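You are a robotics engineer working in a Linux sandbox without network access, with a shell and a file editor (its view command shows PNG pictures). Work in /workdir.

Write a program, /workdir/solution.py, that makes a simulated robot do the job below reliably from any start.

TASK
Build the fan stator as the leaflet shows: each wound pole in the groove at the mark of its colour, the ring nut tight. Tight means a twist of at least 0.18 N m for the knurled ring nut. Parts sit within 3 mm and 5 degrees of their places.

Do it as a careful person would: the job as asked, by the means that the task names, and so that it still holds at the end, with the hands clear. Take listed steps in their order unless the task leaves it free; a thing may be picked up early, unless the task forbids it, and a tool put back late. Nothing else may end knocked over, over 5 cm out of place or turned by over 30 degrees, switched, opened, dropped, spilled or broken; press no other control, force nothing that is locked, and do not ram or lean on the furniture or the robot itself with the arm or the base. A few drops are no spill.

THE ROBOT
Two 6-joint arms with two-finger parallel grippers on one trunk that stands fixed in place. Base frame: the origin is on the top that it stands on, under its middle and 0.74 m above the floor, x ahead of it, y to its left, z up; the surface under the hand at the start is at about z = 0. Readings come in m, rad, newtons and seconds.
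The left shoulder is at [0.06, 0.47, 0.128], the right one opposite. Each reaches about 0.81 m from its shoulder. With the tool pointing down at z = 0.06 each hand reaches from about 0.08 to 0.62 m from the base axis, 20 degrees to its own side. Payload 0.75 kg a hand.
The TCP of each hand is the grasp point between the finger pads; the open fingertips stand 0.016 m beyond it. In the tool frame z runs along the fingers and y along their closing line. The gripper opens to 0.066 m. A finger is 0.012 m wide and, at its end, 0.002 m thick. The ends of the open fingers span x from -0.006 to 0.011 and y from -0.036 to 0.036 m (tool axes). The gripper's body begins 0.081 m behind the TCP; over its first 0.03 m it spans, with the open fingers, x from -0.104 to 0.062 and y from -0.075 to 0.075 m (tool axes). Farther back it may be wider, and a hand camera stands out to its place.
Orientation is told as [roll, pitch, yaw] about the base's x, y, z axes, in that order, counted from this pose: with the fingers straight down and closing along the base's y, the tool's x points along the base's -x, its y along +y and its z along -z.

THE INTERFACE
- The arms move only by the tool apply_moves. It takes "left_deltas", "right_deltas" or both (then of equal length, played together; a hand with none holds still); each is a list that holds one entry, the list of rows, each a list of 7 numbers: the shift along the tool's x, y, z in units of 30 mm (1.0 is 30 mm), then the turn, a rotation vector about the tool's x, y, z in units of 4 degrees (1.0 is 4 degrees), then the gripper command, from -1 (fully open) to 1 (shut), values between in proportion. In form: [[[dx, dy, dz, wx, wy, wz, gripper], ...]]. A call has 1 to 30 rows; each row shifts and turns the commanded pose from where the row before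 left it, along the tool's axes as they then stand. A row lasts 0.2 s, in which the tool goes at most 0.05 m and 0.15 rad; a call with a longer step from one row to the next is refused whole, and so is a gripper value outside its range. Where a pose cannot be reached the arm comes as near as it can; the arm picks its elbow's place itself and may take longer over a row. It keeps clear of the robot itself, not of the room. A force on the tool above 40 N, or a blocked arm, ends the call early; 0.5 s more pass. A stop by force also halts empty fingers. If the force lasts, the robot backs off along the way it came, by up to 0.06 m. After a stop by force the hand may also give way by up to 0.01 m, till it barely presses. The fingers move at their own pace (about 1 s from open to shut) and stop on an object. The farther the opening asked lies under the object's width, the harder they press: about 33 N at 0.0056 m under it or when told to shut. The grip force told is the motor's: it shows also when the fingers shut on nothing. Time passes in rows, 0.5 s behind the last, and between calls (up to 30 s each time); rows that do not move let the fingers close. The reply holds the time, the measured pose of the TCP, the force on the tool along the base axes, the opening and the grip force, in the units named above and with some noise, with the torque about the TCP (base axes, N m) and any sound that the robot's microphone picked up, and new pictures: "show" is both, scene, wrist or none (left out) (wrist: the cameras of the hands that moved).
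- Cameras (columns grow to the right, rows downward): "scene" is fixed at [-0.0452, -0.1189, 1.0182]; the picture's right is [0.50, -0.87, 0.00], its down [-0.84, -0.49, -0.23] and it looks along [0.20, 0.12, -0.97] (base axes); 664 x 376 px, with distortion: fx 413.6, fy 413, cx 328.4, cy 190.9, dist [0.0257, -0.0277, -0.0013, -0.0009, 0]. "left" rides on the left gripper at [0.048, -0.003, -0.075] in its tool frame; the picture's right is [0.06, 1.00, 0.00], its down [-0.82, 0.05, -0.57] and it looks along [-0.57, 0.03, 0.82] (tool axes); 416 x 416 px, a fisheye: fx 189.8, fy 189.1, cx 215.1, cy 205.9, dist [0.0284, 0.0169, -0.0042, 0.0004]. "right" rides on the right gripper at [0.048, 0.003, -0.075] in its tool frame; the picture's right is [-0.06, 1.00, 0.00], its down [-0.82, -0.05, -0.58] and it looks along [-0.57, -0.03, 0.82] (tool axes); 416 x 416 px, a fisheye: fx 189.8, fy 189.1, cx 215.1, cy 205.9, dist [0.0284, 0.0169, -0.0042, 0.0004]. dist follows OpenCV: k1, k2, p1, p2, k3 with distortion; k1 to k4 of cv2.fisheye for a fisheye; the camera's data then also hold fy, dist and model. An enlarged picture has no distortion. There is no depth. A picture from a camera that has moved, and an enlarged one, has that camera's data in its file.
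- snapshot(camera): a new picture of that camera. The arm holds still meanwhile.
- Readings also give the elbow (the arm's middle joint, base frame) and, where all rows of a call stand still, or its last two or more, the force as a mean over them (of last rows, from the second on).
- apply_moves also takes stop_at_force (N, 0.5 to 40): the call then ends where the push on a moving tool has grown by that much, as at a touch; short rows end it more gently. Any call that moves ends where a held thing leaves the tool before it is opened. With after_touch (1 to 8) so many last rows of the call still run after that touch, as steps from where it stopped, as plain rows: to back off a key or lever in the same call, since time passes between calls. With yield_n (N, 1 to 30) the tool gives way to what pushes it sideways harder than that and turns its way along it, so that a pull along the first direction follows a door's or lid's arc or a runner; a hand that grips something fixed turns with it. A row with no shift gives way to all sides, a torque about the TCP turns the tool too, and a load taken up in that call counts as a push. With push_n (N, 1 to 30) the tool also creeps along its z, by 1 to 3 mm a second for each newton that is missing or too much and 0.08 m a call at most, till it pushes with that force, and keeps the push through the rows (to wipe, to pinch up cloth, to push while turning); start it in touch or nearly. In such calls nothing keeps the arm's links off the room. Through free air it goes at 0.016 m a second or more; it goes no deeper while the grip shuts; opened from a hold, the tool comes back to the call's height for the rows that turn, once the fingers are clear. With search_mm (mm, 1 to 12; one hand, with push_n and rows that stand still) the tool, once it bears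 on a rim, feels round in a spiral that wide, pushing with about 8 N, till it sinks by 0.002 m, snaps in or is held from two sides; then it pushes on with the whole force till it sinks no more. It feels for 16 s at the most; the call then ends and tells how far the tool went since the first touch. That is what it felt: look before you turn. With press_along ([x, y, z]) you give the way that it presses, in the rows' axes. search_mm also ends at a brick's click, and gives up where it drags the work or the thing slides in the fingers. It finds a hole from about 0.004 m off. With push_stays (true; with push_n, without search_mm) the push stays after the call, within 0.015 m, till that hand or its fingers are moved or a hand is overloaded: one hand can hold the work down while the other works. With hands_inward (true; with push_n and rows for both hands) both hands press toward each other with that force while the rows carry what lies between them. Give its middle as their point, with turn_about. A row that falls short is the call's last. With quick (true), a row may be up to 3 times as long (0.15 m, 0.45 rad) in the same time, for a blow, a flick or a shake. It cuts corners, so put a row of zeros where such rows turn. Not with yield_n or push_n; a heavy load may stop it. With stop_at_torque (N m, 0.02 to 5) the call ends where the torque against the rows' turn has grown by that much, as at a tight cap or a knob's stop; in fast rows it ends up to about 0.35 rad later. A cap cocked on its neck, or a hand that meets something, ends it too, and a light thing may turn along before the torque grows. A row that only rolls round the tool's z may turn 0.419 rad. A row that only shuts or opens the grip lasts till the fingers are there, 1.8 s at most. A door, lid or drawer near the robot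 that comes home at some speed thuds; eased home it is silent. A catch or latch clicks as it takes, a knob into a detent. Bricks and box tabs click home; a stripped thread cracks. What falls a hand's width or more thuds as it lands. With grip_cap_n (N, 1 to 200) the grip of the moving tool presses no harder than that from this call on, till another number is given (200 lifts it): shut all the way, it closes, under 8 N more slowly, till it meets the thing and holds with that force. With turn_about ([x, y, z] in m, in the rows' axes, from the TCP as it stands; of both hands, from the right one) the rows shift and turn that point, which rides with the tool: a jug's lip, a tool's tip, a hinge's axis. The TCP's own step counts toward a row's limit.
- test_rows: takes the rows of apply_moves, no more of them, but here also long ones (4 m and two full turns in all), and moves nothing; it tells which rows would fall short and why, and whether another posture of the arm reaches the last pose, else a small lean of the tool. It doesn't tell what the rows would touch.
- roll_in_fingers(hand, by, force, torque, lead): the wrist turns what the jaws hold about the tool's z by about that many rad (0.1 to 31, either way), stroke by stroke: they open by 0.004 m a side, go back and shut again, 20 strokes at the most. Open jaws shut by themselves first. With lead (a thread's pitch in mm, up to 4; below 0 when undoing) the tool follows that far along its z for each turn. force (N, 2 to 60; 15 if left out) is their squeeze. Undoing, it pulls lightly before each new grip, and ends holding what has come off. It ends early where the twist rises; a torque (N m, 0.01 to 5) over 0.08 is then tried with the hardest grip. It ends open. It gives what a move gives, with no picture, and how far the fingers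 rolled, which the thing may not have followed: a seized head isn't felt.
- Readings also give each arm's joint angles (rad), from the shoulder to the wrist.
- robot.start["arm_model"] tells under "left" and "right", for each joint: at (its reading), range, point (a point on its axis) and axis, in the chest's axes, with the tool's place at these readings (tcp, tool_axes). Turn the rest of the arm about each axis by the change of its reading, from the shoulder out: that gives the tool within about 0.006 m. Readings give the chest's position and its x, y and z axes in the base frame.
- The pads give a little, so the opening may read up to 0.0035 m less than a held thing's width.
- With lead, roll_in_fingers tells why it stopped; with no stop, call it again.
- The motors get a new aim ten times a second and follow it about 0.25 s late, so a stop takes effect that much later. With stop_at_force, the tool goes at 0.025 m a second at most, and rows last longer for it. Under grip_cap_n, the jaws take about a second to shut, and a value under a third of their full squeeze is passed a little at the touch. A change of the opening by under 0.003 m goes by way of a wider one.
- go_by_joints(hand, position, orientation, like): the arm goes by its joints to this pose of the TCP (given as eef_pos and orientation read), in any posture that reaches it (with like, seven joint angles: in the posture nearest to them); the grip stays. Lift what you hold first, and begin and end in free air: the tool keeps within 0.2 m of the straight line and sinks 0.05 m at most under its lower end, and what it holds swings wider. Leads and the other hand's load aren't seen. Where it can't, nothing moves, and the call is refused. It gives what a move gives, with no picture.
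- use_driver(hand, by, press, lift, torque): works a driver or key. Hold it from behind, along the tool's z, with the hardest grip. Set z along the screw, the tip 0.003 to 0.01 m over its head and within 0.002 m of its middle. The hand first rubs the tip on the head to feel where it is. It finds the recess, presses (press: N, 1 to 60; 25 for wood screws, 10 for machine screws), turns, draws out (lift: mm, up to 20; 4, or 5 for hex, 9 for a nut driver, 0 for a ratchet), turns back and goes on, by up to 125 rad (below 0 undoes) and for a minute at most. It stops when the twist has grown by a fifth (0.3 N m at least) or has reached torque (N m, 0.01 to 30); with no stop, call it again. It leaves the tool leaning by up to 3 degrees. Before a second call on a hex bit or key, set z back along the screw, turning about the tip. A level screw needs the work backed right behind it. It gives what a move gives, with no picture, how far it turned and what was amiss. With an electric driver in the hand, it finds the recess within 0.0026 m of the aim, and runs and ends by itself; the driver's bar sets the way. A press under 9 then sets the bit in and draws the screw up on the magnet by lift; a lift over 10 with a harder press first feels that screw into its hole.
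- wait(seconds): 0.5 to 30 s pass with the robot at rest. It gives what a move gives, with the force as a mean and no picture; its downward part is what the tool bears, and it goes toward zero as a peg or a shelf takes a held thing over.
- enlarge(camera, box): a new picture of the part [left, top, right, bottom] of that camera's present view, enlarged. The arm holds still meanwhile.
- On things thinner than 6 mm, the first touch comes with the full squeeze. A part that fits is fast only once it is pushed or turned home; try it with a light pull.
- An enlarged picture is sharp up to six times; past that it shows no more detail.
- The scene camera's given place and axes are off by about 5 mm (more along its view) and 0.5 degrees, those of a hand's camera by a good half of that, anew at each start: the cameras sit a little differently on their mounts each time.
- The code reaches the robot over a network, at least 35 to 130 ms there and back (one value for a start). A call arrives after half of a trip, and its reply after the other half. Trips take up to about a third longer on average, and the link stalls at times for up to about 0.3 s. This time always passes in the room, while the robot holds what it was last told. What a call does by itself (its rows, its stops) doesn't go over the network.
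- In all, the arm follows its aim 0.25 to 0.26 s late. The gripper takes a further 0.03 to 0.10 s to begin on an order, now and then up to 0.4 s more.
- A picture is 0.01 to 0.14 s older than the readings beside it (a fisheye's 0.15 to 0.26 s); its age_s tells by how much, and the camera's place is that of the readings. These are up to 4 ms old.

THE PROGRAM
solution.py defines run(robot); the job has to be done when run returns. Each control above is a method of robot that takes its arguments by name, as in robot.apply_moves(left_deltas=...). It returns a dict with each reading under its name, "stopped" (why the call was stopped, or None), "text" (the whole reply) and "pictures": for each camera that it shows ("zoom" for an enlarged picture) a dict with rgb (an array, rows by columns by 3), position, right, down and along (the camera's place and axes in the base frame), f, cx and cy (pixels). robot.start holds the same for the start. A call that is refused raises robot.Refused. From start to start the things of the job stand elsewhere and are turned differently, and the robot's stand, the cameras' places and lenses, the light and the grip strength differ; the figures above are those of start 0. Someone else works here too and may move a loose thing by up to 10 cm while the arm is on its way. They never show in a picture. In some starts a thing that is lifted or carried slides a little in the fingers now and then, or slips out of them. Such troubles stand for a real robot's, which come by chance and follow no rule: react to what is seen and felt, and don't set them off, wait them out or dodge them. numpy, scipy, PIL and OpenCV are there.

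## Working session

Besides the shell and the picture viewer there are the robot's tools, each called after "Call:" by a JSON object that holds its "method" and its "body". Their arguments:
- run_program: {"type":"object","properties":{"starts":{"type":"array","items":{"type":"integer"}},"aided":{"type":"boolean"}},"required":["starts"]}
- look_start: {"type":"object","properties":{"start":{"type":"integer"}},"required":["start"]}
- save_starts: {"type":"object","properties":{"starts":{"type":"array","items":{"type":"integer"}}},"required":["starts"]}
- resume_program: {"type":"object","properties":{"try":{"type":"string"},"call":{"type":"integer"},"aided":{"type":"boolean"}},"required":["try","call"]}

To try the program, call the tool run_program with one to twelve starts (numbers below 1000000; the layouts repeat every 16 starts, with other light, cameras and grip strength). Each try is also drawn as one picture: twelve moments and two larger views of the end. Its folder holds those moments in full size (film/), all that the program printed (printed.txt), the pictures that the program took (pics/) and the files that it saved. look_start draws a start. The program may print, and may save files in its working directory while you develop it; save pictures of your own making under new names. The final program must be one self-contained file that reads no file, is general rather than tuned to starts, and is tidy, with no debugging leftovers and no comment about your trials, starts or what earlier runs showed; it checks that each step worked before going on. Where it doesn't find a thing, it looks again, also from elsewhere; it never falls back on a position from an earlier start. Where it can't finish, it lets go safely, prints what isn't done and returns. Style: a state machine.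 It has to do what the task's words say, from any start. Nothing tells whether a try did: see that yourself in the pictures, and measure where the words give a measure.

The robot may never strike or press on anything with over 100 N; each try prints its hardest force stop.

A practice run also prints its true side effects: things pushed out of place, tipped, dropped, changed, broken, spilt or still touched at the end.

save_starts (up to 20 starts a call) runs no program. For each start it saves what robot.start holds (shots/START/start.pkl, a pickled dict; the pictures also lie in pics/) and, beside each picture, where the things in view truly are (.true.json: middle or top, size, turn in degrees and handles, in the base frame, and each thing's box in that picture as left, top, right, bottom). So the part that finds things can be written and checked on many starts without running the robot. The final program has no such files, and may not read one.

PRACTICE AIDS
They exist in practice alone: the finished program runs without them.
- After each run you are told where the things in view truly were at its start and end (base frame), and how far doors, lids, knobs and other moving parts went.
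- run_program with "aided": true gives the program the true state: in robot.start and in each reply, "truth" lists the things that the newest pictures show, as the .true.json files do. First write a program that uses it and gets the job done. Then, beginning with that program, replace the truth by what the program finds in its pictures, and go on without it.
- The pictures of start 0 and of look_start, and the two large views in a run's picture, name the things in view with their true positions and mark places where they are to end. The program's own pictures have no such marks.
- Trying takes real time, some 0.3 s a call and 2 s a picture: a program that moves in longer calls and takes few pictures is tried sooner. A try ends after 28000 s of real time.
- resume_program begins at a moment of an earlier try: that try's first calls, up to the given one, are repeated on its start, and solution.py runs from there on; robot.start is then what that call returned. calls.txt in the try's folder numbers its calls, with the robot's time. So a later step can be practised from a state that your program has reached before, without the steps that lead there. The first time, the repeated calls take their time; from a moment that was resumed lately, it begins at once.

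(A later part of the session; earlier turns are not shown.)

```bash
cd /workdir; grep -n "track hub" runs/026_start6/log.txt | tail -n +61 | head -60; sed -n 226,345p runs/026_start6/log.txt | cut -c1-200
```

```text
377:[409 t581]   track hub True 0.55 [275.4 -10.6 -0.5]
382:[418 t595]   track hub True 0.70 [275.4 -10.1 0.2]
385:[422 t602]   track hub True 0.77 [275.1 -10.3 -0.6]
389:[426 t609]   track hub True 0.75 [275.3 -10.6 -0.4]
394:[430 t614]   track hub True 0.64 [275.1 -10.4 -0.6]
405:[435 t618]   track hub True 0.58 [275.3 -10.6 -0.6]
409:[440 t625]   track hub True 0.66 [275.9 -10.6 -1.0]
423:[454 t638]   track hub True 0.69 [275.5 -10.7 -0.5]
426:[459 t647]   track hub True 0.74 [275.4 -10.0 0.4]
429:[463 t654]   track hub True 0.70 [275.2 -10.3 -0.8]
434:[467 t658]   track hub True 0.58 [275.2 -10.7 -0.6]
438:[471 t663]   track hub True 0.52 [275.4 -10.3 -0.6]
442:[475 t667]   track hub True 0.56 [275.5 -10.4 -0.7]
447:[484 t680]   track hub True 0.65 [275.6 -10.6 -0.5]
451:[488 t687]   track hub True 0.72 [275.1 -10.5 -0.5]
455:[493 t694]   track hub True 0.70 [275.4 -10.5 -0.5]
458:[497 t701]   track hub True 0.63 [275.4 -10.3 -0.7]
463:[501 t706]   track hub True 0.63 [275.5 -10.6 -0.5]
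467:[504 t713]   track hub True 0.54 [275.6 -10.7 -0.9]
471:[508 t718]   track hub True 0.56 [275.6 -10.1 -0.7]
476:[517 t731]   track hub True 0.64 [275.6 -10.5 -0.4]
479:[521 t738]   track hub True 0.68 [275.2 -10.5 -0.3]
484:[525 t743]   track hub True 0.68 [275.5 -10.4 -0.6]
488:[529 t747]   track hub True 0.59 [275.4 -10.6 -0.9]
492:[533 t751]   track hub True 0.55 [275.4 -10.7 -0.8]
497:[540 t760]   track hub True 0.67 [275.1 -10.6 -0.4]
502:[544 t765]   track hub True 0.64 [275.4 -10.3 -0.7]
506:[548 t769]   track hub True 0.61 [275.4 -10.6 -0.0]
510:[552 t774]   track hub True 0.59 [275.3 -10.1 -0.6]
515:[561 t788]   track hub True 0.67 [275.4 -10.5 -0.5]
518:[565 t794]   track hub True 0.67 [274.9 -10.4 -0.3]
521:[569 t801]   track hub True 0.75 [275.1 -10.4 -0.4]
526:[573 t806]   track hub True 0.61 [275.3 -9.9 -1.1]
530:[577 t810]   track hub True 0.59 [275.3 -10.3 -0.6]
534:[581 t815]   track hub True 0.57 [275.3 -10.4 -0.6]
539:[590 t828]   track hub True 0.64 [275.3 -10.7 -0.5]
544:[594 t832]   track hub True 0.59 [275.4 -10.6 -0.7]
548:[598 t837]   track hub True 0.61 [275.4 -10.7 -0.6]
552:[602 t841]   track hub True 0.53 [275.4 -10.4 -1.0]
573:[630 t876]   track hub True 0.65 [276.6 -9.1 -0.4]
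576:[633 t880]   track hub True 0.71 [276.6 -9.1 -0.5]
581:[637 t884]   track hub True 0.59 [276.4 -8.8 -0.2]
593:[642 t889]   track hub True 0.60 [276.4 -9.1 -0.4]
614:[665 t918]   track hub True 0.66 [275.8 -10.5 -0.6]
618:[671 t928]   track hub True 0.68 [275.6 -10.6 -0.5]
621:[675 t935]   track hub True 0.62 [275.6 -10.4 -0.8]
626:[679 t939]   track hub True 0.63 [275.4 -10.8 -0.4]
630:[682 t947]   track hub True 0.62 [275.5 -10.4 -0.6]
634:[686 t952]   track hub True 0.57 [275.7 -10.6 -0.9]
639:[693 t961]   track hub True 0.64 [275.5 -10.4 -0.6]
642:[695 t964]   track hub True 0.62 [275.8 -10.4 -0.5]
647:[699 t968]   track hub True 0.61 [276.1 -10.7 -0.8]
651:[702 t975]   track hub True 0.62 [275.7 -10.5 -0.7]
655:[705 t983]   track hub True 0.58 [275.7 -10.7 -0.6]
660:[714 t997]   track hub True 0.66 [275.4 -10.4 -0.4]
663:[718 t1004]   track hub True 0.62 [275.7 -10.5 -0.6]
666:[722 t1010]   track hub True 0.60 [275.6 -10.5 -0.6]
671:[726 t1015]   track hub True 0.61 [275.6 -10.4 -0.7]
675:[729 t1028]   track hub True 0.55 [275.8 -10.5 -0.5]
679:[733 t1033]   track hub True 0.56 [275.7 -10.5 -0.5]
[257 t370]   track yellow pole True 0.45 [163.6 -269.3 21.6] up [0.01 -0.00 1.00] true-err [1 2 -1] tilt 0 
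[259 t374]   close_in err [-0.9 1.3 0.6] [-0.3 -0.2 0.0]
[260 t375]   play right {'grip_cap_n': 200} [] tool [165.4 -277.1 31.5] op 0.0111 T 0.02
[262 t377]   track yellow pole True 0.47 [163.9 -267.7 85.3] up [-0.00 0.00 1.00] true-err [2 2 0] tilt 1 ('hold', [48.3 0.0 31.0], [0.00 -0.00 -1.00])
[262 t377] STATE carry real 286
[264 t383]   track yellow pole True 0.41 [267.2 31.2 97.1] up [0.00 0.00 1.00] true-err [6 1 -1] tilt 0 ('hold', [48.4 0.0 31.0], [0.00 -0.00 -1.00])
[265 t383]   track hub True 0.62 [276.7 -9.3 -0.2]
[265 t383] STATE align real 292
[270 t392]   track yellow pole False 0.27 [270.2 31.3 73.6] up [-0.00 -0.01 1.00] true-err [6 1 -1] tilt 0 ('hold', [48.4 0.0 31.0], [0.00 -0.00 -1.00])
[271 t392]   track yellow pole True 0.36 [270.0 31.5 75.5] up [0.10 -0.01 1.00] true-err [6 2 1] tilt 0 ('hold', [48.7 -0.2 28.1], [-0.09 -0.00 -1.00])
[271 t392]   track hub True 0.69 [275.9 -9.0 -0.8]
[271 t392]   MISFIT 3.0 34.5 5.9 [2.8 -1.7] [-0.2 -5.9 0.4]
[275 t399]   track yellow pole True 0.43 [268.8 30.6 71.8] up [-0.00 -0.01 1.00] true-err [6 2 1] tilt 6 ('hold', [48.7 -0.2 28.1], [-0.09 -0.00 -1.00])
[275 t399]   track hub True 0.65 [276.5 -9.1 -0.5]
[275 t399]   MISFIT 0.3 31.9 0.2 [0.6 0.2] [-0.0 -0.0 -0.2]
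[275 t399] STATE lower real 304
[277 t402]   play right {'push_n': 3.5} [] tool [267.2 40.7 56.6] op 0.0111 T 0.02
[279 t403]   track yellow pole True 0.34 [268.6 32.0 52.0] up [-0.01 -0.02 1.00] true-err [6 1 1] tilt 6 ('hold', [48.9 -0.3 27.4], [-0.09 0.01 -1.00])
[279 t403]   track hub True 0.60 [276.1 -9.0 -0.4]
[279 t403]   MISFIT 1.5 12.2 0.7 [1.9 -0.2] [-0.6 0.1 -0.3]
[281 t406]   play right {'push_n': 6} [] tool [267.4 40.7 50.3] op 0.0111 T -0.06
[283 t407]   track yellow pole True 0.27 [268.8 31.4 45.6] up [-0.01 -0.00 1.00] true-err [6 1 2] tilt 5 ('hold', [49.0 -0.2 27.3], [-0.08 0.01 -1.00])
[283 t407]   track hub True 0.59 [275.9 -9.2 -0.6]
[283 t407]   MISFIT 0.9 6.0 0.4 [1.3 -0.1] [0.1 0.2 -0.3]
[285 t410]   play right {'push_n': 6} [] tool [267.3 40.2 47.9] op 0.0111 T -0.08
[287 t411]   track yellow pole False 0.26 [269.0 30.9 44.5] up [-0.01 -0.00 1.00] true-err [6 1 1] tilt 5 ('hold', [49.0 -0.2 27.3], [-0.08 0.01 -1.00])
[288 t411]   track yellow pole False 0.20 [268.8 32.1 42.6] up [0.20 -0.01 0.98] true-err [6 2 -0] tilt 5 ('hold', [49.0 -0.2 27.3], [-0.08 0.01 -1.00])
[288 t411]   track yellow pole False 0.15 [269.1 30.2 46.5] up [-0.21 -0.00 0.98] true-err [6 0 4] tilt 5 ('hold', [49.0 -0.2 27.3], [-0.08 0.01 -1.00])
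[288 t411]   track yellow pole False 0.11 [268.5 33.8 40.9] up [0.42 -0.01 0.91] true-err [5 4 -2] tilt 5 ('hold', [49.0 -0.2 27.3], [-0.08 0.01 -1.00])
[288 t411]   track yellow pole False 0.10 [269.2 29.8 48.9] up [-0.43 0.00 0.90] true-err [6 -0 6] tilt 5 ('hold', [49.0 -0.2 27.3], [-0.08 0.01 -1.00])
[288 t411]   track yellow pole False 0.16 [268.1 36.1 39.5] up [0.64 -0.01 0.77] true-err [5 6 -3] tilt 5 ('hold', [49.0 -0.2 27.3], [-0.08 0.01 -1.00])
[288 t411]   track yellow pole False 0.07 [269.1 30.1 51.7] up [-0.65 0.00 0.76] true-err [6 0 9] tilt 5 ('hold', [49.0 -0.2 27.3], [-0.08 0.01 -1.00])
[288 t411]   track yellow pole False 0.24 [269.0 30.5 39.5] up [-0.01 -0.00 1.00] true-err [6 1 -4] tilt 5 ('hold', [49.0 -0.2 27.3], [-0.08 0.01 -1.00])
[288 t411]   track yellow pole False 0.27 [268.9 31.3 49.5] up [-0.01 -0.00 1.00] true-err [6 1 6] tilt 5 ('hold', [49.0 -0.2 27.3], [-0.08 0.01 -1.00])
[288 t411]   track hub True 0.59 [276.2 -9.4 0.3]
[288 t411] STATE lose real 318
[288 t411] PRINT The yellow pole has left the fingers.
[288 t411] STATE put_aside real 318
[288 t411] STATE set_down real 318
[288 t411]   route right 3 cpu 0.1
[290 t418]   track yellow pole True 0.57 [151.3 69.5 64.1] up [0.03 -0.02 1.00] true-err [6 3 -2] tilt 1 ('hold', [49.3 -0.3 38.6], [-0.10 0.01 -0.99])
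[293 t422]   play right {'push_n': 3} [] tool [159.7 65.8 39.8] op 0.0111 T 0.03
[298 t427]   examine right yellow pole OK 1.00 [153 75 21] ('up', [0.01 0.05 1.00], 'low', [-1.9]) true-err [7 2 -2] tilt 0 cpu 0.5
[299 t427] STATE choose real 331
[299 t427]   PLAN ('0.3', 'right', 'yellow pole', [153 75 21], 'up', [0.0 0.1 1.0], 'z', [0.0 0.0 -1.0], 'y', [0 1 0], [47 0 32], 'op 26', 'seat') cpu 0.2
[299 t427] STATE approach real 331
[301 t430]   examine right yellow pole OK 1.04 [152 75 21] ('up', [0.01 -0.01 1.00], 'low', [-1.7]) true-err [6 2 -2] tilt 0 cpu 0.6
[302 t430] STATE grasp real 334
[304 t432]   track yellow pole True 0.38 [152.3 74.7 20.5] up [0.01 -0.01 1.00] true-err [6 2 -2] tilt 0 
[305 t435]   close_in err [0.3 1.2 -0.8] [-0.1 0.0 0.3]
[306 t436]   play right {'grip_cap_n': 200} [] tool [159.5 71.7 29.7] op 0.0111 T 0.01
[308 t438]   track yellow pole True 0.47 [152.8 76.4 76.2] up [0.01 -0.00 1.00] true-err [6 2 -2] tilt 0 ('hold', [47.5 0.1 31.4], [-0.00 -0.01 -1.00])
[308 t438] STATE carry real 339
[308 t438]   route right 2 cpu 0.0
[310 t441]   track yellow pole True 0.40 [313.3 -21.5 98.4] up [0.00 -0.01 1.00] true-err [5 0 -2] tilt 0 ('hold', [47.6 0.1 31.5], [0.00 -0.01 -1.00])
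[311 t441]   track hub True 0.60 [275.6 -10.8 -0.4]
[311 t441] STATE align real 342
[315 t449]   land err [0.1 -2.6 -3.6] bias [0 0 1 -0 -3 1]
[316 t449]   track yellow pole True 0.32 [312.8 -26.4 69.5] up [0.00 -0.02 1.00] true-err [5 -0 -1] tilt 1 ('hold', [47.7 -0.1 30.9], [0.00 -0.00 -1.00])
[316 t449]   track hub True 0.68 [275.2 -10.4 -0.5]
[316 t449]   MISFIT 3.1 29.4 1.2 [1.3 -2.9] [-0.9 -0.1 0.8]
[319 t456]   land err [-0.7 0.5 1.9] bias [2 3 -8 -4 2 -0]
[320 t456]   track yellow pole True 0.31 [312.2 -23.4 73.9] up [0.00 -0.01 1.00] true-err [5 -0 -0] tilt 0 ('hold', [47.7 -0.1 30.8], [0.00 0.00 -1.00])
[320 t456]   track hub True 0.68 [275.4 -10.7 -0.3]
[320 t456]   MISFIT 0.9 33.6 0.4 [-0.4 0.4] [-0.1 0.1 -0.3]
[320 t456] STATE lower real 353
[322 t460]   play right {'push_n': 3.5} [] tool [319.2 -26.4 67.4] op 0.0111 T 0.0
[324 t460]   track yellow pole False 0.23 [311.5 -23.6 59.1] up [-0.00 0.00 1.00] true-err [6 -1 -1] tilt 2 ('hold', [47.7 -0.1 30.8], [0.00 0.00 -1.00])
[325 t460]   track yellow pole True 0.35 [311.9 -23.9 59.8] up [0.08 0.01 1.00] true-err [6 0 -0] tilt 2 ('hold', [47.8 0.1 29.4], [-0.08 -0.00 -1.00])
[325 t460]   track hub True 0.62 [275.2 -10.5 -0.5]
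[325 t460]   MISFIT 0.6 18.6 4.3 [1.0 -0.0] [1.0 -4.2 0.2]
[326 t469]   play right {'push_n': 4, 'search_mm': 3} ['the right tool went since the first touch: [0.0007, -0.0033, -0.0163]', 'stopped in row 3 (right hand): it sank and bears again, or is held from
[328 t470]   track yellow pole True 0.41 [312.7 -24.8 45.3] up [0.00 0.04 1.00] true-err [5 -1 1] tilt 4 ('hold', [48.3 0.0 28.4], [-0.02 -0.00 -1.00])
[328 t470]   track hub True 0.58 [275.3 -10.4 -0.6]
[328 t470]   MISFIT 0.4 5.3 3.1 [0.6 0.4] [2.7 -0.1 -1.4]
[330 t473]   play right {'push_n': 6} [] tool [321.8 -26.5 48.5] op 0.0111 T 0.24
[332 t474]   track yellow pole True 0.37 [313.4 -23.7 42.8] up [-0.00 -0.01 1.00] true-err [5 0 2] tilt 4 ('hold', [48.4 0.0 28.2], [-0.02 0.00 -1.00])
[332 t474]   track hub True 0.56 [275.4 -10.4 -0.7]
[332 t474]   MISFIT 0.3 2.9 1.0 [0.7 -0.0] [-0.0 0.2 1.0]
[334 t478]   play right {'push_n': 6} [] tool [321.5 -26.8 48.5] op 0.0111 T 0.15
[336 t480] STATE align real 375
[338 t481]   track yellow pole True 0.32 [314.1 -23.7 70.3] up [0.02 0.01 1.00] true-err [5 -1 -1] tilt 4 ('hold', [47.8 0.1 29.7], [-0.03 -0.01 -1.00])
[338 t481]   track hub True 0.62 [275.3 -10.6 -0.5]
[338 t481]   MISFIT 1.7 29.9 1.2 [1.9 0.9] [0.6 -1.0 -0.2]
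[342 t488]   track yellow pole True 0.29 [311.7 -24.3 71.0] up [-0.08 -0.01 1.00] true-err [5 -0 0] tilt 5 ('hold', [47.8 0.1 30.7], [0.04 -0.01 -1.00])
[342 t488]   track hub True 0.66 [274.9 -10.4 -0.4]
[342 t488]   MISFIT 2.1 32.1 4.4 [-1.5 -0.8] [-0.3 4.4 0.1]
[346 t495]   track yellow pole False 0.23 [311.4 -23.8 73.6] up [0.00 -0.00 1.00] true-err [5 0 -0] tilt 1 ('hold', [47.8 0.1 30.7], [0.04 -0.01 -1.00])
[347 t495]   track yellow pole True 0.34 [312.2 -24.0 73.9] up [0.12 0.00 0.99] true-err [6 0 -0] tilt 1 ('hold', [47.9 -0.1 29.4], [-0.08 -0.01 -1.00])
[347 t495]   track hub True 0.66 [275.4 -10.4 -0.3]
[347 t495]   MISFIT 1.8 31.7 6.9 [2.1 -0.4] [0.4 -6.9 0.0]
[351 t502]   track yellow pole True 0.35 [312.2 -23.9 71.3] up [-0.02 -0.01 1.00] true-err [6 -1 0] tilt 7 ('hold', [47.9 0.0 29.3], [-0.06 -0.01 -1.00])
[351 t502]   track hub True 0.67 [275.3 -10.6 -0.6]
[351 t502]   MISFIT 1.0 31.7 1.1 [-0.6 -0.0] [-0.4 0.9 -0.3]
[351 t502] STATE lower real 392
[353 t506]   play right {'push_n': 3.5} [] tool [320.8 -25.6 65.9] op 0.0111 T 0.0
[355 t507]   track yellow pole True 0.33 [313.0 -22.7 59.3] up [-0.00 0.01 1.00] true-err [6 -1 0] tilt 6 ('hold', [47.9 0.0 29.2], [-0.05 -0.01 -1.00])
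[355 t507]   track hub True 0.64 [275.3 -10.3 -0.5]
[355 t507]   MISFIT 1.4 19.4 0.6 [-0.0 1.3] [0.6 0.2 0.0]
[356 t516]   play right {'push_n': 4, 'search_mm': 3} ['the right tool went since the first touch: [0.001, -0.0031, -0.015]', 'stopped in row 3 (right hand): it sank and bears again, or is held from t
[358 t517]   track yellow pole True 0.33 [313.9 -24.9 46.1] up [-0.03 0.03 1.00] true-err [5 -1 2] tilt 7 ('hold', [48.5 -0.0 27.6], [-0.03 -0.00 -1.00])
[358 t517]   track hub True 0.56 [275.3 -10.8 -0.6]
[358 t517]   MISFIT 0.8 6.6 2.5 [1.1 0.3] [1.8 1.7 0.1]
[360 t520]   play right {'push_n': 6} [] tool [321.9 -27.1 48.9] op 0.0111 T 0.14
[362 t521]   track yellow pole True 0.29 [313.4 -24.0 43.4] up [-0.02 -0.01 1.00] true-err [4 -0 1] tilt 5 ('hold', [48.5 -0.0 28.2], [-0.00 0.00 -1.00])
[362 t521]   track hub True 0.52 [275.2 -10.5 -0.4]
[362 t521]   MISFIT 0.1 3.7 1.7 [0.5 -0.1] [-0.4 1.5 0.5]
[364 t524]   play right {'push_n': 6} [] tool [321.4 -27.0 48.6] op 0.0111 T 0.08
[366 t527] STATE align real 414
[368 t528]   track yellow pole True 0.27 [312.1 -23.8 70.4] up [-0.06 0.01 1.00] true-err [5 0 -1] tilt 4 ('hold', [48.0 0.1 30.7], [0.05 -0.00 -1.00])
[368 t528]   track hub True 0.69 [274.9 -10.3 -0.3]
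[368 t528]   MISFIT 1.4 31.2 3.6 [-1.0 0.1] [0.6 3.5 0.1]
[372 t535]   track yellow pole True 0.32 [312.3 -23.5 71.9] up [-0.00 -0.01 1.00] true-err [4 -0 -1] tilt 1 ('hold', [47.9 0.1 30.9], [0.05 -0.00 -1.00])
[372 t535]   track hub True 0.68 [274.9 -10.4 -0.9]
[372 t535]   MISFIT 0.4 32.3 0.3 [0.1 0.2] [-0.1 0.3 0.2]
[372 t535] STATE lower real 422
[374 t539]   play right {'push_n': 3.5} [] tool [319.6 -26.8 56.1] op 0.0111 T -0.02
[376 t540]   track yellow pole True 0.28 [312.1 -24.1 48.4] up [0.02 -0.01 1.00] true-err [5 -0 0] tilt 1 ('hold', [47.8 -0.0 30.2], [0.04 0.00 -1.00])
[376 t540]   track hub True 0.65 [275.2 -10.5 -0.3]
[376 t540]   MISFIT 0.5 7.7 0.8 [0.2 -0.5] [-0.3 -0.7 -0.1]
```

```bash
cd /workdir/runs/026_start6; cat ../../dev/mont.py; sed -n 1,15p ../../dev/lib.py; python ../../dev/mont.py 3 416 z262_tr.jpg z264_tr.jpg z270_tr.jpg z271_tr.jpg z275_tr.jpg z283_tr.jpg
```

```text
import sys, cv2, numpy as np, glob, os
def mont(ims, cols, out='/tmp/m.png', size=None, names=None):
    if size: ims = [cv2.resize(i, (int(i.shape[1] * size / i.shape[0]), size), interpolation=cv2.INTER_AREA if size < i.shape[0] else cv2.INTER_CUBIC) for i in ims]
    H = max(i.shape[0] for i in ims); W = max(i.shape[1] for i in ims); rows = -(-len(ims) // cols)
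    M = np.zeros((H * rows, W * cols, 3), np.uint8)
    for k, i in enumerate(ims):
        y, x = k // cols * H, k % cols * W; M[y:y + i.shape[0], x:x + i.shape[1]] = i
        if names: cv2.putText(M, str(names[k]), (x + 3, y + 14), 0, 0.45, (255, 0, 255), 1)
    cv2.imwrite(out, M)
if __name__ == '__main__':
    fs = sys.argv[3:]
    mont([cv2.imread(f) for f in fs], int(sys.argv[1]), size=int(sys.argv[2]) or None, names=[os.path.basename(f)[:-4] for f in fs])
import glob, pickle, sys, os, time
for _f in sorted(glob.glob('/workdir/src/[a-y]_*.py')):
    exec(compile(open(_f).read(), _f, 'exec'))
sys.path.insert(0, '/workdir/dev')
from mont import mont
np.set_printoptions(suppress=True, linewidth=200, precision=2)
def overlay(fit, frame, k=1.5, im=None, col=(255, 255, 0), crop=False):
    if im is None: im = cv2.resize((255 * (fit.view.rgb.clip(0, 255) / 255) ** 0.8).astype(np.uint8)[:, :, ::-1], None, fx=k, fy=k, interpolation=cv2.INTER_CUBIC)
    U = fit.edges(frame)[1]
    for u in U:
        x, y = np.round((u + .5) * k - .5).astype(int); im[y:y + 1, x:x + 1] = col
    if crop and len(U):
        c = ((U.min(0) + U.max(0)) / 2 * k); r = (U.max(0) - U.min(0)).max() * k / 2 + 12
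        im = cv2.getRectSubPix(im, (int(2 * r), int(2 * r)), tuple(np.round(c) + .5 * (1 - int(2 * r) % 2)))
    return im
```

View /tmp/m.png

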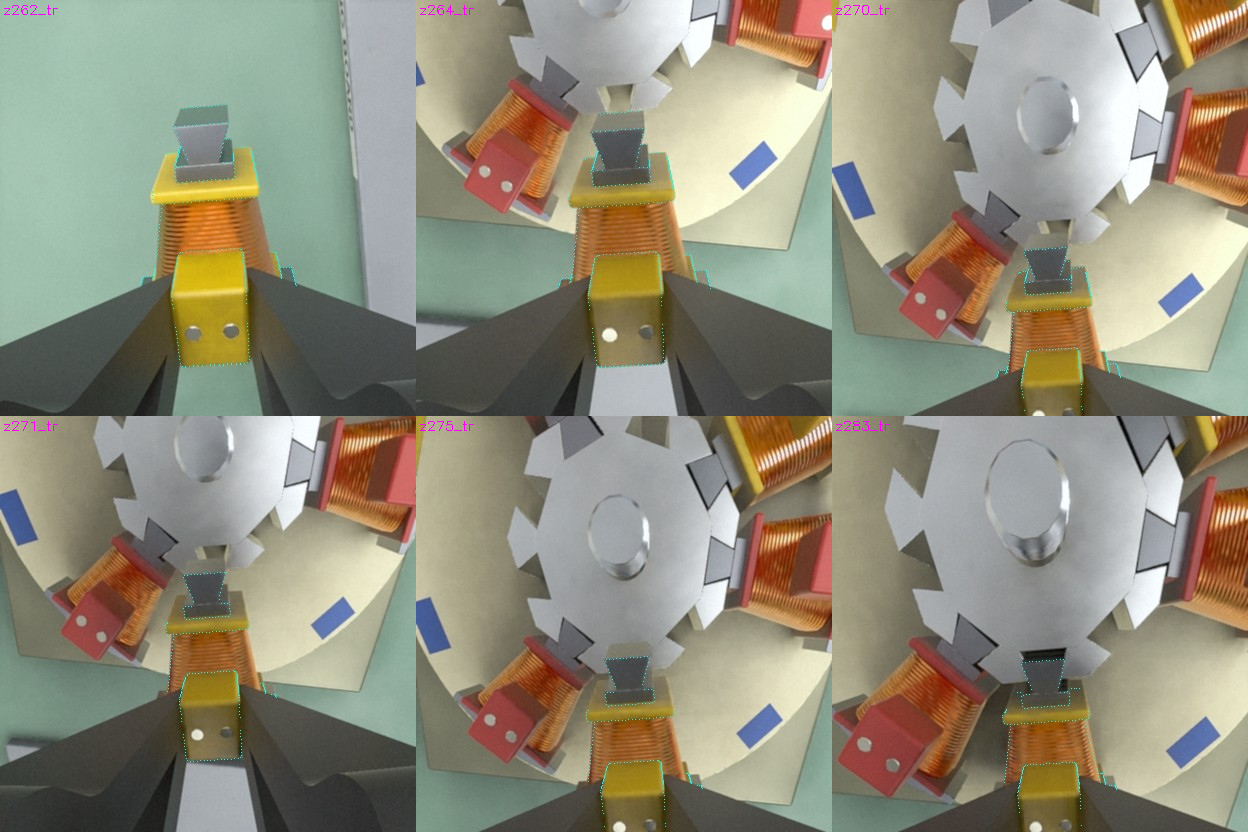

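```bash
cd /workdir; for s in 6 5; do echo == $s; grep -n "track hub" runs/026_start$s/log.txt | awk '{gsub(/[\[\]]/," "); x=$8; y=$9; if (NR>1 && ((x-px)^2+(y-py)^2>16 || $6=="False")) print; px=x; py=y}' | head -8; done; grep -n "Halted\|held up" runs/026_start[56]/log.txt | head
```

```text
== 6
910: 976 t1376    track hub False 0.02  275.1 -10.4 -0.5 
932: 1000 t1406    track hub False 0.00  275.1 -10.4 -0.5 
== 5
1186: 1199 t1634    track hub False 0.04  269.9 91.5 -0.3 
1229: 1242 t1676    track hub False 0.03  269.9 91.5 -0.3 
1268: 1281 t1715    track hub False 0.03  269.9 91.5 -0.3 
1290: 1305 t1744    track hub False 0.02  269.9 91.5 -0.3 
runs/026_start5/log.txt:939:[972 t1354] PRINT An arm was held up: stopped in row 2 (left hand): the held thing left the tool; the commanded pose is now the measured one
runs/026_start5/log.txt:1107:[1122 t1574] PRINT An arm was held up: stopped in row 9 (left hand): the held thing left the tool; the commanded pose is now the measured one
runs/026_start5/log.txt:1188:[1200 t1634] PRINT An arm was held up: the hub is not to be seen
runs/026_start5/log.txt:1231:[1243 t1676] PRINT An arm was held up: the hub is not to be seen
runs/026_start5/log.txt:1270:[1282 t1715] PRINT An arm was held up: the hub is not to be seen
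runs/026_start5/log.txt:1292:[1306 t1744] PRINT An arm was held up: the hub is not to be seen
runs/026_start5/log.txt:1295:[1314 t1757] PRINT Not done, because the arms are held up again and again. Still to fit: red pole, red pole, yellow pole, yellow pole, blue pole, blue pole, connection ring, ring nut - the nut is not tight.
runs/026_start6/log.txt:912:[977 t1376] PRINT An arm was held up: the hub is not to be seen
runs/026_start6/log.txt:934:[1001 t1406] PRINT An arm was held up: the hub is not to be seen
runs/026_start6/log.txt:937:[1009 t1419] PRINT Not done, because the arms are held up again and again. Still to fit: red pole, red pole, yellow pole, yellow pole, yellow pole, blue pole, blue pole, blue pole, connection ring, ring nut - the nut is not tight.
```

```bash
cd /workdir; grep -n "PLAN\|PRINT" runs/026_start6/log.txt | cut -c1-190; sed -n 845,912p runs/026_start6/log.txt | grep -v "track yellow pole False" | cut -c1-200
```

```text
48:[74 t110]   PLAN ('0.0', 'left', 'red pole', [354 205 29], 'up', [0.0 0.0 1.0], 'z', [0.0 0.0 -1.0], 'y', [0 1 0], [47 0 32], 'op 26', 'seat') cpu 0.4
82:[105 t152]   PLAN ('0.0', 'left', 'red pole', [165 85 24], 'up', [-0.0 0.0 1.0], 'z', [0.0 0.0 -1.0], 'y', [0 1 0], [47 0 32], 'op 26', 'seat') cpu 0.2
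114:[135 t195]   PLAN ('0.0', 'right', 'red pole', [214 -135 21], 'up', [-0.1 0.0 1.0], 'z', [0.0 0.0 -1.0], 'y', [0 1 0], [47 0 32], 'op 26', 'seat') cpu 0.1
170:[194 t278]   PLAN ('0.3', 'left', 'yellow pole', [297 111 30], 'up', [-0.0 0.0 1.0], 'z', [0.0 0.0 -1.0], 'y', [0 1 0], [47 0 32], 'op 26', 'seat') cpu 0.3
222:[251 t362]   PLAN ('0.4', 'right', 'yellow pole', [168 -269 22], 'up', [0.0 -0.0 1.0], 'z', [0.0 0.0 -1.0], 'y', [0 1 0], [47 0 32], 'op 26', 'seat') cpu 0.2
262:[288 t411] PRINT The yellow pole has left the fingers.
270:[299 t427]   PLAN ('0.3', 'right', 'yellow pole', [153 75 21], 'up', [0.0 0.1 1.0], 'z', [0.0 0.0 -1.0], 'y', [0 1 0], [47 0 32], 'op 26', 'seat') cpu 0.2
413:[442 t625]   PLAN ('1.2', 'right', 'yellow pole', [313 -25 41], 'up', [0.0 -0.0 1.0], 'z', [0.0 0.0 -1.0], 'y', [0 1 0], [47 0 32], 'op 26', 'seat') cpu 0.4
563:[618 t860]   PLAN ('0.4', 'right', 'yellow pole', [149 -87 23], 'up', [0.0 -0.0 1.0], 'z', [0.0 0.0 -1.0], 'y', [0 1 0], [47 0 32], 'op 26', 'seat') cpu 0.2
595:[642 t889] PRINT The yellow pole has left the fingers.
603:[653 t905]   PLAN ('0.3', 'right', 'yellow pole', [149 67 22], 'up', [0.0 -0.0 1.0], 'z', [0.0 0.0 -1.0], 'y', [0 1 0], [47 0 32], 'op 26', 'seat') cpu 0.3
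756:[820 t1163]   PLAN ('0.3', 'right', 'yellow pole', [149 -85 22], 'up', [0.0 -0.0 1.0], 'z', [0.0 0.0 -1.0], 'y', [0 1 0], [47 0 32], 'op 26', 'seat') cpu 0.2
864:[924 t1322] PRINT The yellow pole has left the fingers.
892:[954 t1344]   PLAN ('0.0', 'left', 'red pole', [173 -56 38], 'up', [0.0 -0.1 1.0], 'z', [0.0 0.0 -1.0], 'y', [0 1 0], [47 0 32], 'op 26', 'seat') cpu 0.5
912:[977 t1376] PRINT An arm was held up: the hub is not to be seen
921:[988 t1390]   PLAN ('0.0', 'left', 'red pole', [147 66 22], 'up', [0.0 0.0 1.0], 'z', [0.0 0.0 -1.0], 'y', [0 1 0], [47 0 32], 'op 26', 'seat') cpu 0.4
934:[1001 t1406] PRINT An arm was held up: the hub is not to be seen
937:[1009 t1419] PRINT Not done, because the arms are held up again and again. Still to fit: red pole, red pole, yellow pole, yellow pole, yellow pole, blue pole, blue pole, blue pole, conne
[915 t1309]   MISFIT 0.8 32.2 0.4 [-0.1 0.6] [0.1 -0.1 0.3]
[915 t1309] STATE lower real 1135
[917 t1312]   play right {'push_n': 3.5} [] tool [318.1 -24.7 68.5] op 0.0111 T -0.03
[920 t1313]   track yellow pole True 0.30 [311.9 -22.8 58.5] up [0.01 -0.00 1.00] true-err [5 0 -2] tilt 0 ('hold', [46.2 0.1 32.5], [0.12 0.00 -0.99])
[920 t1313]   track hub True 0.63 [275.3 -10.2 -0.7]
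[920 t1313]   MISFIT 1.1 18.4 0.4 [-0.5 0.6] [0.2 -0.2 -0.2]
[921 t1321]   play right {'push_n': 4, 'search_mm': 3} ['the right tool went since the first touch: [0.0008, -0.0012, -0.0191]', 'stopped in row 3 (right hand): it sank and bears again, or is held fro
[924 t1322]   track hub True 0.63 [275.1 -10.4 -0.5]
[924 t1322] STATE lose real 1154
[924 t1322] PRINT The yellow pole has left the fingers.
[924 t1322] STATE put_aside real 1154
[924 t1322] STATE set_down real 1154
[924 t1322]   route right 2 cpu 0.1
[927 t1327]   track yellow pole True 0.62 [154.2 -97.2 64.2] up [0.40 -0.02 0.91] true-err [4 3 -1] tilt 23 ('hold', [45.4 0.1 34.5], [-0.25 -0.02 -0.97])
[928 t1327]   examine no view red pole [79 -40 26]
[929 t1327]   examine right red pole no 0.57 [180 -44 24] ('up', [0.08 0.05 1.00], 'low', [0.8]) true-err [15 11 -24] tilt 6 cpu 0.4
[930 t1327]   examine right red pole no 0.51 [138 -134 11] ('up', [0.40 0.92 0.01], 'low', [-0.9]) true-err [10 -22 -37] tilt 5 cpu 0.6
[931 t1327]   examine right red pole no 0.68 [129 -125 27] ('up', [0.44 -0.08 0.90], 'low', [1.6]) true-err [1 -13 -20] tilt 5 cpu 0.5
[932 t1327]   examine right yellow pole no 0.72 [89 -78 29] ('up', [0.06 -0.05 1.00], 'low', [6.0]) true-err [-1 -1 -14] tilt 5 cpu 0.4
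[933 t1327]   examine right yellow pole no 0.00 [159 -14 26]  true-err [68 63 -16] tilt 4 cpu 0.1
[934 t1327]   examine right blue pole no 0.00 [198 -86 26]  true-err [-80 193 -5] tilt 0 cpu 0.1
[935 t1327]   examine right connection ring no 0.07 [83 -51 11] ('up', [-0.01 0.51 0.86], 'low', [-6.7]) true-err [-233 115 -2] tilt 0 cpu 0.4
[936 t1327]   examine right connection ring no 0.06 [186 -51 10] ('up', [-0.01 -0.52 0.85], 'low', [-7.9]) true-err [-130 115 -3] tilt 0 cpu 0.6
[937 t1327]   examine right connection ring no 0.08 [72 -83 8] ('up', [-0.44 0.27 0.86], 'low', [-9.8]) true-err [-244 83 -5] tilt 0 cpu 0.4
[938 t1327]   examine right connection ring no 0.07 [134 -137 9] ('up', [-0.42 0.24 0.88], 'low', [-8.0]) true-err [-182 29 -4] tilt 0 cpu 0.6
[939 t1327]   examine right ring nut no 0.00 [77 -81 9] ('up', [0.71 0.69 0.15], 'low', [-5.7]) true-err [-279 191 -6] tilt 0 cpu 0.8
[940 t1327]   examine right ring nut no 0.03 [90 -83 10] ('up', [0.98 -0.03 0.18], 'low', [-4.7]) true-err [-266 189 -5] tilt 0 cpu 0.9
[941 t1327]   examine right ring nut no 0.10 [153 -19 14] ('up', [0.70 -0.69 0.18], 'low', [-0.5]) true-err [-203 253 -1] tilt 0 cpu 0.8
[943 t1339]   play right {'push_n': 3} [] tool [150.1 -89.6 74.1] op 0.0111 T -0.05
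[948 t1344]   examine right yellow pole OK 1.12 [160 -106 46] ('up', [-0.15 0.04 0.99], 'low', [20.9]) true-err [4 2 -0] tilt 10 cpu 0.4
[950 t1344]   examine right red pole OK 0.93 [173 -56 38] ('up', [0.02 -0.05 1.00], 'low', [15.1]) true-err [5 2 -3] tilt 0 cpu 0.4
[951 t1344]   examine right red pole OK 0.88 [103 -49 38] ('up', [-0.00 -0.00 1.00], 'low', [15.0]) true-err [4 3 -3] tilt 0 cpu 0.4
[952 t1344]   examine right yellow pole OK 1.00 [96 -76 39] ('up', [0.01 0.00 1.00], 'low', [16.1]) true-err [4 2 -2] tilt 0 cpu 0.3
[953 t1344]   examine right connection ring no 0.06 [149 -117 11] ('up', [-0.04 -0.51 0.86], 'low', [-6.6]) true-err [-167 49 -2] tilt 0 cpu 0.7
[954 t1344]   examine right ring nut no 0.06 [162 -19 13] ('up', [-0.01 -0.49 0.87], 'low', [1.0]) true-err [-194 253 -2] tilt 0 cpu 0.9
[954 t1344] STATE choose real 1200
[954 t1344]   PLAN ('0.0', 'left', 'red pole', [173 -56 38], 'up', [0.0 -0.1 1.0], 'z', [0.0 0.0 -1.0], 'y', [0 1 0], [47 0 32], 'op 26', 'seat') cpu 0.5
[954 t1344] STATE approach real 1201
[957 t1356]   examine left red pole OK 1.05 [171 -57 43] ('up', [0.07 -0.01 1.00], 'low', [19.5]) true-err [3 1 2] tilt 0 cpu 0.5
[958 t1356]   examine left yellow pole OK 1.11 [161 -107 44] ('up', [-0.17 0.05 0.98], 'low', [19.0]) true-err [5 1 -2] tilt 10 cpu 0.8
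[959 t1356]   examine left red pole OK 1.00 [104 -49 40] ('up', [0.01 -0.01 1.00], 'low', [16.8]) true-err [5 3 -1] tilt 0 cpu 0.5
[961 t1356]   examine left red pole no 0.79 [133 -118 25] ('up', [-0.04 -0.03 1.00], 'low', [1.2]) true-err [4 -4 -16] tilt 0 cpu 0.4
[962 t1356]   examine left yellow pole no 0.00 [161 -17 26]  true-err [5 91 -20] tilt 10 cpu 0.1
[963 t1356]   examine left blue pole no 0.00 [94 -115 26]  true-err [-184 164 -5] tilt 0 cpu 0.1
[964 t1356]   examine left connection ring no 0.08 [145 -128 15] ('up', [0.45 -0.28 0.85], 'low', [-3.9]) true-err [-171 38 2] tilt 0 cpu 0.5
[965 t1356]   examine left connection ring no 0.14 [320 -174 11] ('up', [-0.01 -0.47 0.89], 'low', [-5.9]) true-err [4 -8 -2] tilt 0 cpu 0.5
[966 t1356]   examine left ring nut OK 0.35 [177 -27 18] ('up', [-0.69 -0.70 0.20], 'low', [2.9]) true-err [-179 245 3] tilt 0 cpu 0.8
[966 t1356] STATE grasp real 1218
[968 t1362]   track red pole True 0.38 [172.3 -57.3 38.9] up [0.01 0.00 1.00] true-err [4 1 -2] tilt 0 
[970 t1366]   close_in err [0.4 1.9 1.0] [-0.1 0.0 0.0]
[971 t1367]   play left {'grip_cap_n': 200} [] tool [178.7 -53.4 49.4] op 0.0111 T -0.01
[973 t1369]   track red pole True 0.54 [173.2 -55.5 95.0] up [0.01 0.00 1.00] true-err [5 0 -1] tilt 0 ('hold', [46.5 -0.2 31.8], [0.00 0.00 -1.00])
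[973 t1369] STATE carry real 1226
[975 t1376]   track red pole True 0.56 [234.5 -7.8 95.4] up [0.00 0.00 1.00] true-err [5 1 -1] tilt 0 ('hold', [46.5 -0.1 31.7], [0.00 0.00 -1.00])
[976 t1376]   track hub False 0.02 [275.1 -10.4 -0.5]
[977 t1376]   sight hub left False 0.02
[977 t1376] PRINT An arm was held up: the hub is not to be seen
```

```bash
cd /workdir; grep -n "PLAN\|PRINT" runs/026_start5/log.txt | cut -c1-170; grep -n "" runs/026_start5/log.txt | sed -n '915,945p;1095,1110p;1150,1188p' | grep -v "track .* pole False\|examine" | cut -c1-200
```

```text
39:[69 t127]   PLAN ('0.0', 'left', 'red pole', [293 342 29], 'up', [-0.0 0.0 1.0], 'z', [0.0 0.0 -1.0], 'y', [0 1 0], [47 0 32], 'op 26', 'seat') cpu 0.4
176:[208 t308]   PLAN ('0.0', 'left', 'red pole', [90 62 22], 'up', [0.0 0.0 1.0], 'z', [0.0 0.0 -1.0], 'y', [0 1 0], [47 0 32], 'op 26', 'seat') cpu 0.3
320:[344 t482]   PLAN ('0.0', 'left', 'red pole', [121 179 23], 'up', [-0.0 0.0 1.0], 'z', [0.0 0.0 -1.0], 'y', [0 1 0], [47 0 32], 'op 26', 'seat') cpu 0.4
423:[441 t620]   PLAN ('0.0', 'left', 'red pole', [143 196 22], 'up', [0.0 0.0 1.0], 'z', [0.0 0.0 -1.0], 'y', [0 1 0], [47 0 32], 'op 26', 'seat') cpu 0.4
478:[497 t691]   PLAN ('0.2', 'left', 'red pole', [93 63 22], 'up', [0.0 0.0 1.0], 'z', [0.0 0.0 -1.0], 'y', [0 1 0], [47 0 32], 'op 26', 'seat') cpu 0.2
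512:[529 t734]   PLAN ('0.4', 'right', 'red pole', [153 -13 22], 'up', [0.0 -0.0 1.0], 'z', [-0.3 0.0 -1.0], 'y', [0 1 0], [46 0 33], 'op 26', 'seat') cpu 0.1
543:[561 t783]   PLAN ('0.3', 'left', 'yellow pole', [305 250 29], 'up', [0.0 -0.0 1.0], 'z', [0.0 0.0 -1.0], 'y', [0 1 0], [47 0 32], 'op 26', 'seat') cpu 0.4
672:[703 t977]   PLAN ('0.3', 'left', 'yellow pole', [297 240 31], 'up', [0.0 0.0 1.0], 'z', [0.0 0.0 -1.0], 'y', [0 1 0], [47 0 32], 'op 26', 'seat') cpu 0.3
808:[840 t1156]   PLAN ('0.4', 'right', 'yellow pole', [127 -271 20], 'up', [-0.0 0.0 1.0], 'z', [-0.3 0.0 -1.0], 'y', [0 1 0], [46 0 33], 'op 26', 'seat') cpu 0.3
862:[897 t1258]   PLAN ('0.7', 'left', 'yellow pole', [308 78 40], 'up', [0.0 0.0 1.0], 'z', [-0.3 0.0 -1.0], 'y', [0 1 0], [46 0 33], 'op 26', 'seat') cpu 0.2
892:[927 t1295]   PLAN ('0.8', 'left', 'yellow pole', [251 423 31], 'up', [-0.0 0.0 1.0], 'z', [0.0 0.0 -1.0], 'y', [-0 -1 0], [47 0 32], 'op 26', 'seat') cpu 0.1
929:[962 t1340]   PLAN ('0.3', 'left', 'blue pole', [237 328 30], 'up', [-0.0 -0.0 1.0], 'z', [0.0 0.0 -1.0], 'y', [0 1 0], [47 0 32], 'op 26', 'seat') cpu 0.1
937:[970 t1352] PRINT The blue pole has left the fingers.
939:[972 t1354] PRINT An arm was held up: stopped in row 2 (left hand): the held thing left the tool; the commanded pose is now the measured one
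942:[972 t1354]   PLAN ('0.9', 'right', 'blue pole', [100 -154 21], 'up', [0.0 0.0 1.0], 'z', [-0.3 0.0 -1.0], 'y', [-0 -1 0], [46 0 33], 'op 26', 'seat') cpu 0.1
978:[1006 t1399]   PLAN ('3.8', 'left', 'blue pole', [350 455 11], 'up', [0.3 1.0 0.0], 'z', [-0.0 -0.7 -0.7], 'y', [-1 0 0], [47 -2 36], 'op 28', ('stand', [319 341 31],
994:[1029 t1432]   PLAN ('0.3', 'left', 'blue pole', [319 341 32], 'up', [0.0 0.0 1.0], 'z', [0.0 0.0 -1.0], 'y', [0 1 0], [47 0 32], 'op 26', 'seat') cpu 0.1
1102:[1120 t1568] PRINT The blue pole has left the fingers.
1107:[1122 t1574] PRINT An arm was held up: stopped in row 9 (left hand): the held thing left the tool; the commanded pose is now the measured one
1112:[1125 t1577] PRINT The blue pole has left the fingers.
1140:[1151 t1590]   PLAN ('1.2', 'left', 'red pole', [247 237 29], 'up', [-0.1 -0.0 1.0], 'z', [-0.3 0.0 -1.0], 'y', [0 1 0], [46 0 33], 'op 26', 'seat') cpu 0.1
1162:[1173 t1614]   PLAN ('0.7', 'left', 'red pole', [248 237 36], 'up', [-0.0 -0.0 1.0], 'z', [0.0 0.0 -1.0], 'y', [0 1 0], [47 0 32], 'op 26', 'seat') cpu 0.2
1188:[1200 t1634] PRINT An arm was held up: the hub is not to be seen
1210:[1223 t1653]   PLAN ('0.0', 'left', 'red pole', [117 116 21], 'up', [0.0 0.0 1.0], 'z', [0.0 0.0 -1.0], 'y', [0 1 0], [47 0 32], 'op 26', 'seat') cpu 0.2
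1231:[1243 t1676] PRINT An arm was held up: the hub is not to be seen
1249:[1262 t1692]   PLAN ('0.0', 'left', 'red pole', [120 116 22], 'up', [0.0 0.0 1.0], 'z', [0.0 0.0 -1.0], 'y', [0 1 0], [47 0 32], 'op 26', 'seat') cpu 0.2
1270:[1282 t1715] PRINT An arm was held up: the hub is not to be seen
1279:[1293 t1729]   PLAN ('0.0', 'left', 'red pole', [117 115 22], 'up', [0.0 0.0 1.0], 'z', [0.0 0.0 -1.0], 'y', [0 1 0], [47 0 32], 'op 26', 'seat') cpu 0.2
1292:[1306 t1744] PRINT An arm was held up: the hub is not to be seen
1295:[1314 t1757] PRINT Not done, because the arms are held up again and again. Still to fit: red pole, red pole, yellow pole, yellow pole, blue pole, blue pole, connecti
915:[949 t1326]   MISFIT 0.6 12.2 0.4 [-0.2 -0.2] [0.3 -0.2 0.1]
916:[951 t1329]   play left {'push_n': 6} [] tool [262.0 138.3 52.9] op 0.0112 T -0.04
917:[953 t1330]   track yellow pole True 0.42 [263.7 130.1 44.0] up [-0.01 -0.01 1.00] true-err [-0 1 -0] tilt 1 ('hold', [47.9 0.1 31.4], [-0.01 -0.01 -1.00])
918:[953 t1330]   track hub True 0.58 [270.6 91.4 -0.2]
919:[953 t1330]   MISFIT 1.0 3.8 0.8 [-0.5 -0.4] [-0.7 0.5 -0.1]
920:[955 t1334]   play left {'push_n': 6} [] tool [262.4 137.8 49.4] op 0.0112 T -0.06
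921:[957 t1334]   track yellow pole True 0.41 [264.0 129.7 40.3] up [0.01 -0.00 1.00] true-err [0 2 -1] tilt 0 ('hold', [47.9 0.2 31.6], [-0.02 -0.01 -1.00])
922:[957 t1334]   track hub True 0.63 [270.6 91.3 -0.2]
923:[957 t1334]   MISFIT 0.9 -0.1 0.5 [-0.5 -0.4] [0.0 -0.5 0.0]
924:[957 t1334] STATE release real 1135
925:[961 t1340]   track yellow pole True 0.45 [264.0 130.1 41.1] up [0.00 -0.01 1.00] true-err [-0 2 0] tilt 0 
926:[962 t1340]   track hub True 0.62 [270.6 92.1 -0.5]
927:[962 t1340]   MISFIT 1.5 1.0 0.8 [-0.9 -0.7] [-0.7 -0.1 -0.4]
928:[962 t1340] STATE choose real 1139
929:[962 t1340]   PLAN ('0.3', 'left', 'blue pole', [237 328 30], 'up', [-0.0 -0.0 1.0], 'z', [0.0 0.0 -1.0], 'y', [0 1 0], [47 0 32], 'op 26', 'seat') cpu 0.1
930:[962 t1340] STATE approach real 1139
932:[965 t1344] STATE grasp real 1143
933:[967 t1347]   track blue pole True 0.45 [235.9 327.7 30.4] up [0.02 0.00 1.00] true-err [-1 1 -1] tilt 0 
934:[968 t1349]   close_in err [-0.6 0.5 0.9] [-0.2 -0.3 0.1]
935:[969 t1350]   play left {'grip_cap_n': 200} [] tool [227.6 328.4 39.4] op 0.0112 T 0.01
936:[970 t1352] STATE lose real 1149
937:[970 t1352] PRINT The blue pole has left the fingers.
938:[971 t1353]   play left {} ['stopped in row 2 (left hand): the held thing left the tool; the commanded pose is now the measured one'] tool [227.2 327.6 103.5] op 0.0 T -0.03
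939:[972 t1354] PRINT An arm was held up: stopped in row 2 (left hand): the held thing left the tool; the commanded pose is now the measured one
940:[972 t1354] STATE recover real 1150
941:[972 t1354] STATE choose real 1150
942:[972 t1354]   PLAN ('0.9', 'right', 'blue pole', [100 -154 21], 'up', [0.0 0.0 1.0], 'z', [-0.3 0.0 -1.0], 'y', [-0 -1 0], [46 0 33], 'op 26', 'seat') cpu 0.1
943:[972 t1354] STATE approach real 1150
1100:[1120 t1568]   track hub True 0.70 [269.9 91.5 -0.3]
1101:[1120 t1568] STATE lose real 1374
1102:[1120 t1568] PRINT The blue pole has left the fingers.
1103:[1120 t1568] STATE put_aside real 1374
1104:[1120 t1568] STATE set_down real 1374
1105:[1120 t1568]   route left 2 cpu 0.1
1106:[1121 t1573]   play left {} ['stopped in row 9 (left hand): the held thing left the tool; the commanded pose is now the measured one'] tool [256.2 224.2 99.0] op 0.0 T 0.0
1107:[1122 t1574] PRINT An arm was held up: stopped in row 9 (left hand): the held thing left the tool; the commanded pose is now the measured one
1108:[1122 t1574] STATE recover real 1379
1109:[1124 t1576] STATE put_aside real 1380
1110:[1124 t1576] STATE set_down real 1380
1159:[1170 t1599] STATE grasp real 1437
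1161:[1173 t1614] STATE choose real 1439
1162:[1173 t1614]   PLAN ('0.7', 'left', 'red pole', [248 237 36], 'up', [-0.0 -0.0 1.0], 'z', [0.0 0.0 -1.0], 'y', [0 1 0], [47 0 32], 'op 26', 'seat') cpu 0.2
1163:[1173 t1614] STATE approach real 1440
1179:[1190 t1615] STATE grasp real 1459
1180:[1192 t1626]   track red pole True 0.38 [249.2 238.2 46.4] up [0.07 0.01 1.00] true-err [-1 1 -1] tilt 3 
1181:[1193 t1629]   close_in err [-0.1 0.3 0.9] [-0.0 -0.2 0.2]
1182:[1194 t1630]   play left {'grip_cap_n': 200} [] tool [251.5 245.1 55.8] op 0.0112 T 0.03
1183:[1196 t1632]   track red pole True 0.50 [248.5 238.2 103.7] up [0.09 0.02 1.00] true-err [-2 1 -0] tilt 5 ('hold', [48.0 -0.1 33.7], [-0.02 -0.01 -1.00])
1184:[1196 t1632] STATE carry real 1464
1185:[1198 t1634]   track red pole True 0.50 [289.5 125.9 99.0] up [-0.00 0.01 1.00] true-err [-1 2 -0] tilt 1 ('hold', [48.1 -0.2 33.7], [-0.02 -0.00 -1.00])
1186:[1199 t1634]   track hub False 0.04 [269.9 91.5 -0.3]
1187:[1200 t1634]   sight hub left False 0.04
1188:[1200 t1634] PRINT An arm was held up: the hub is not to be seen
```

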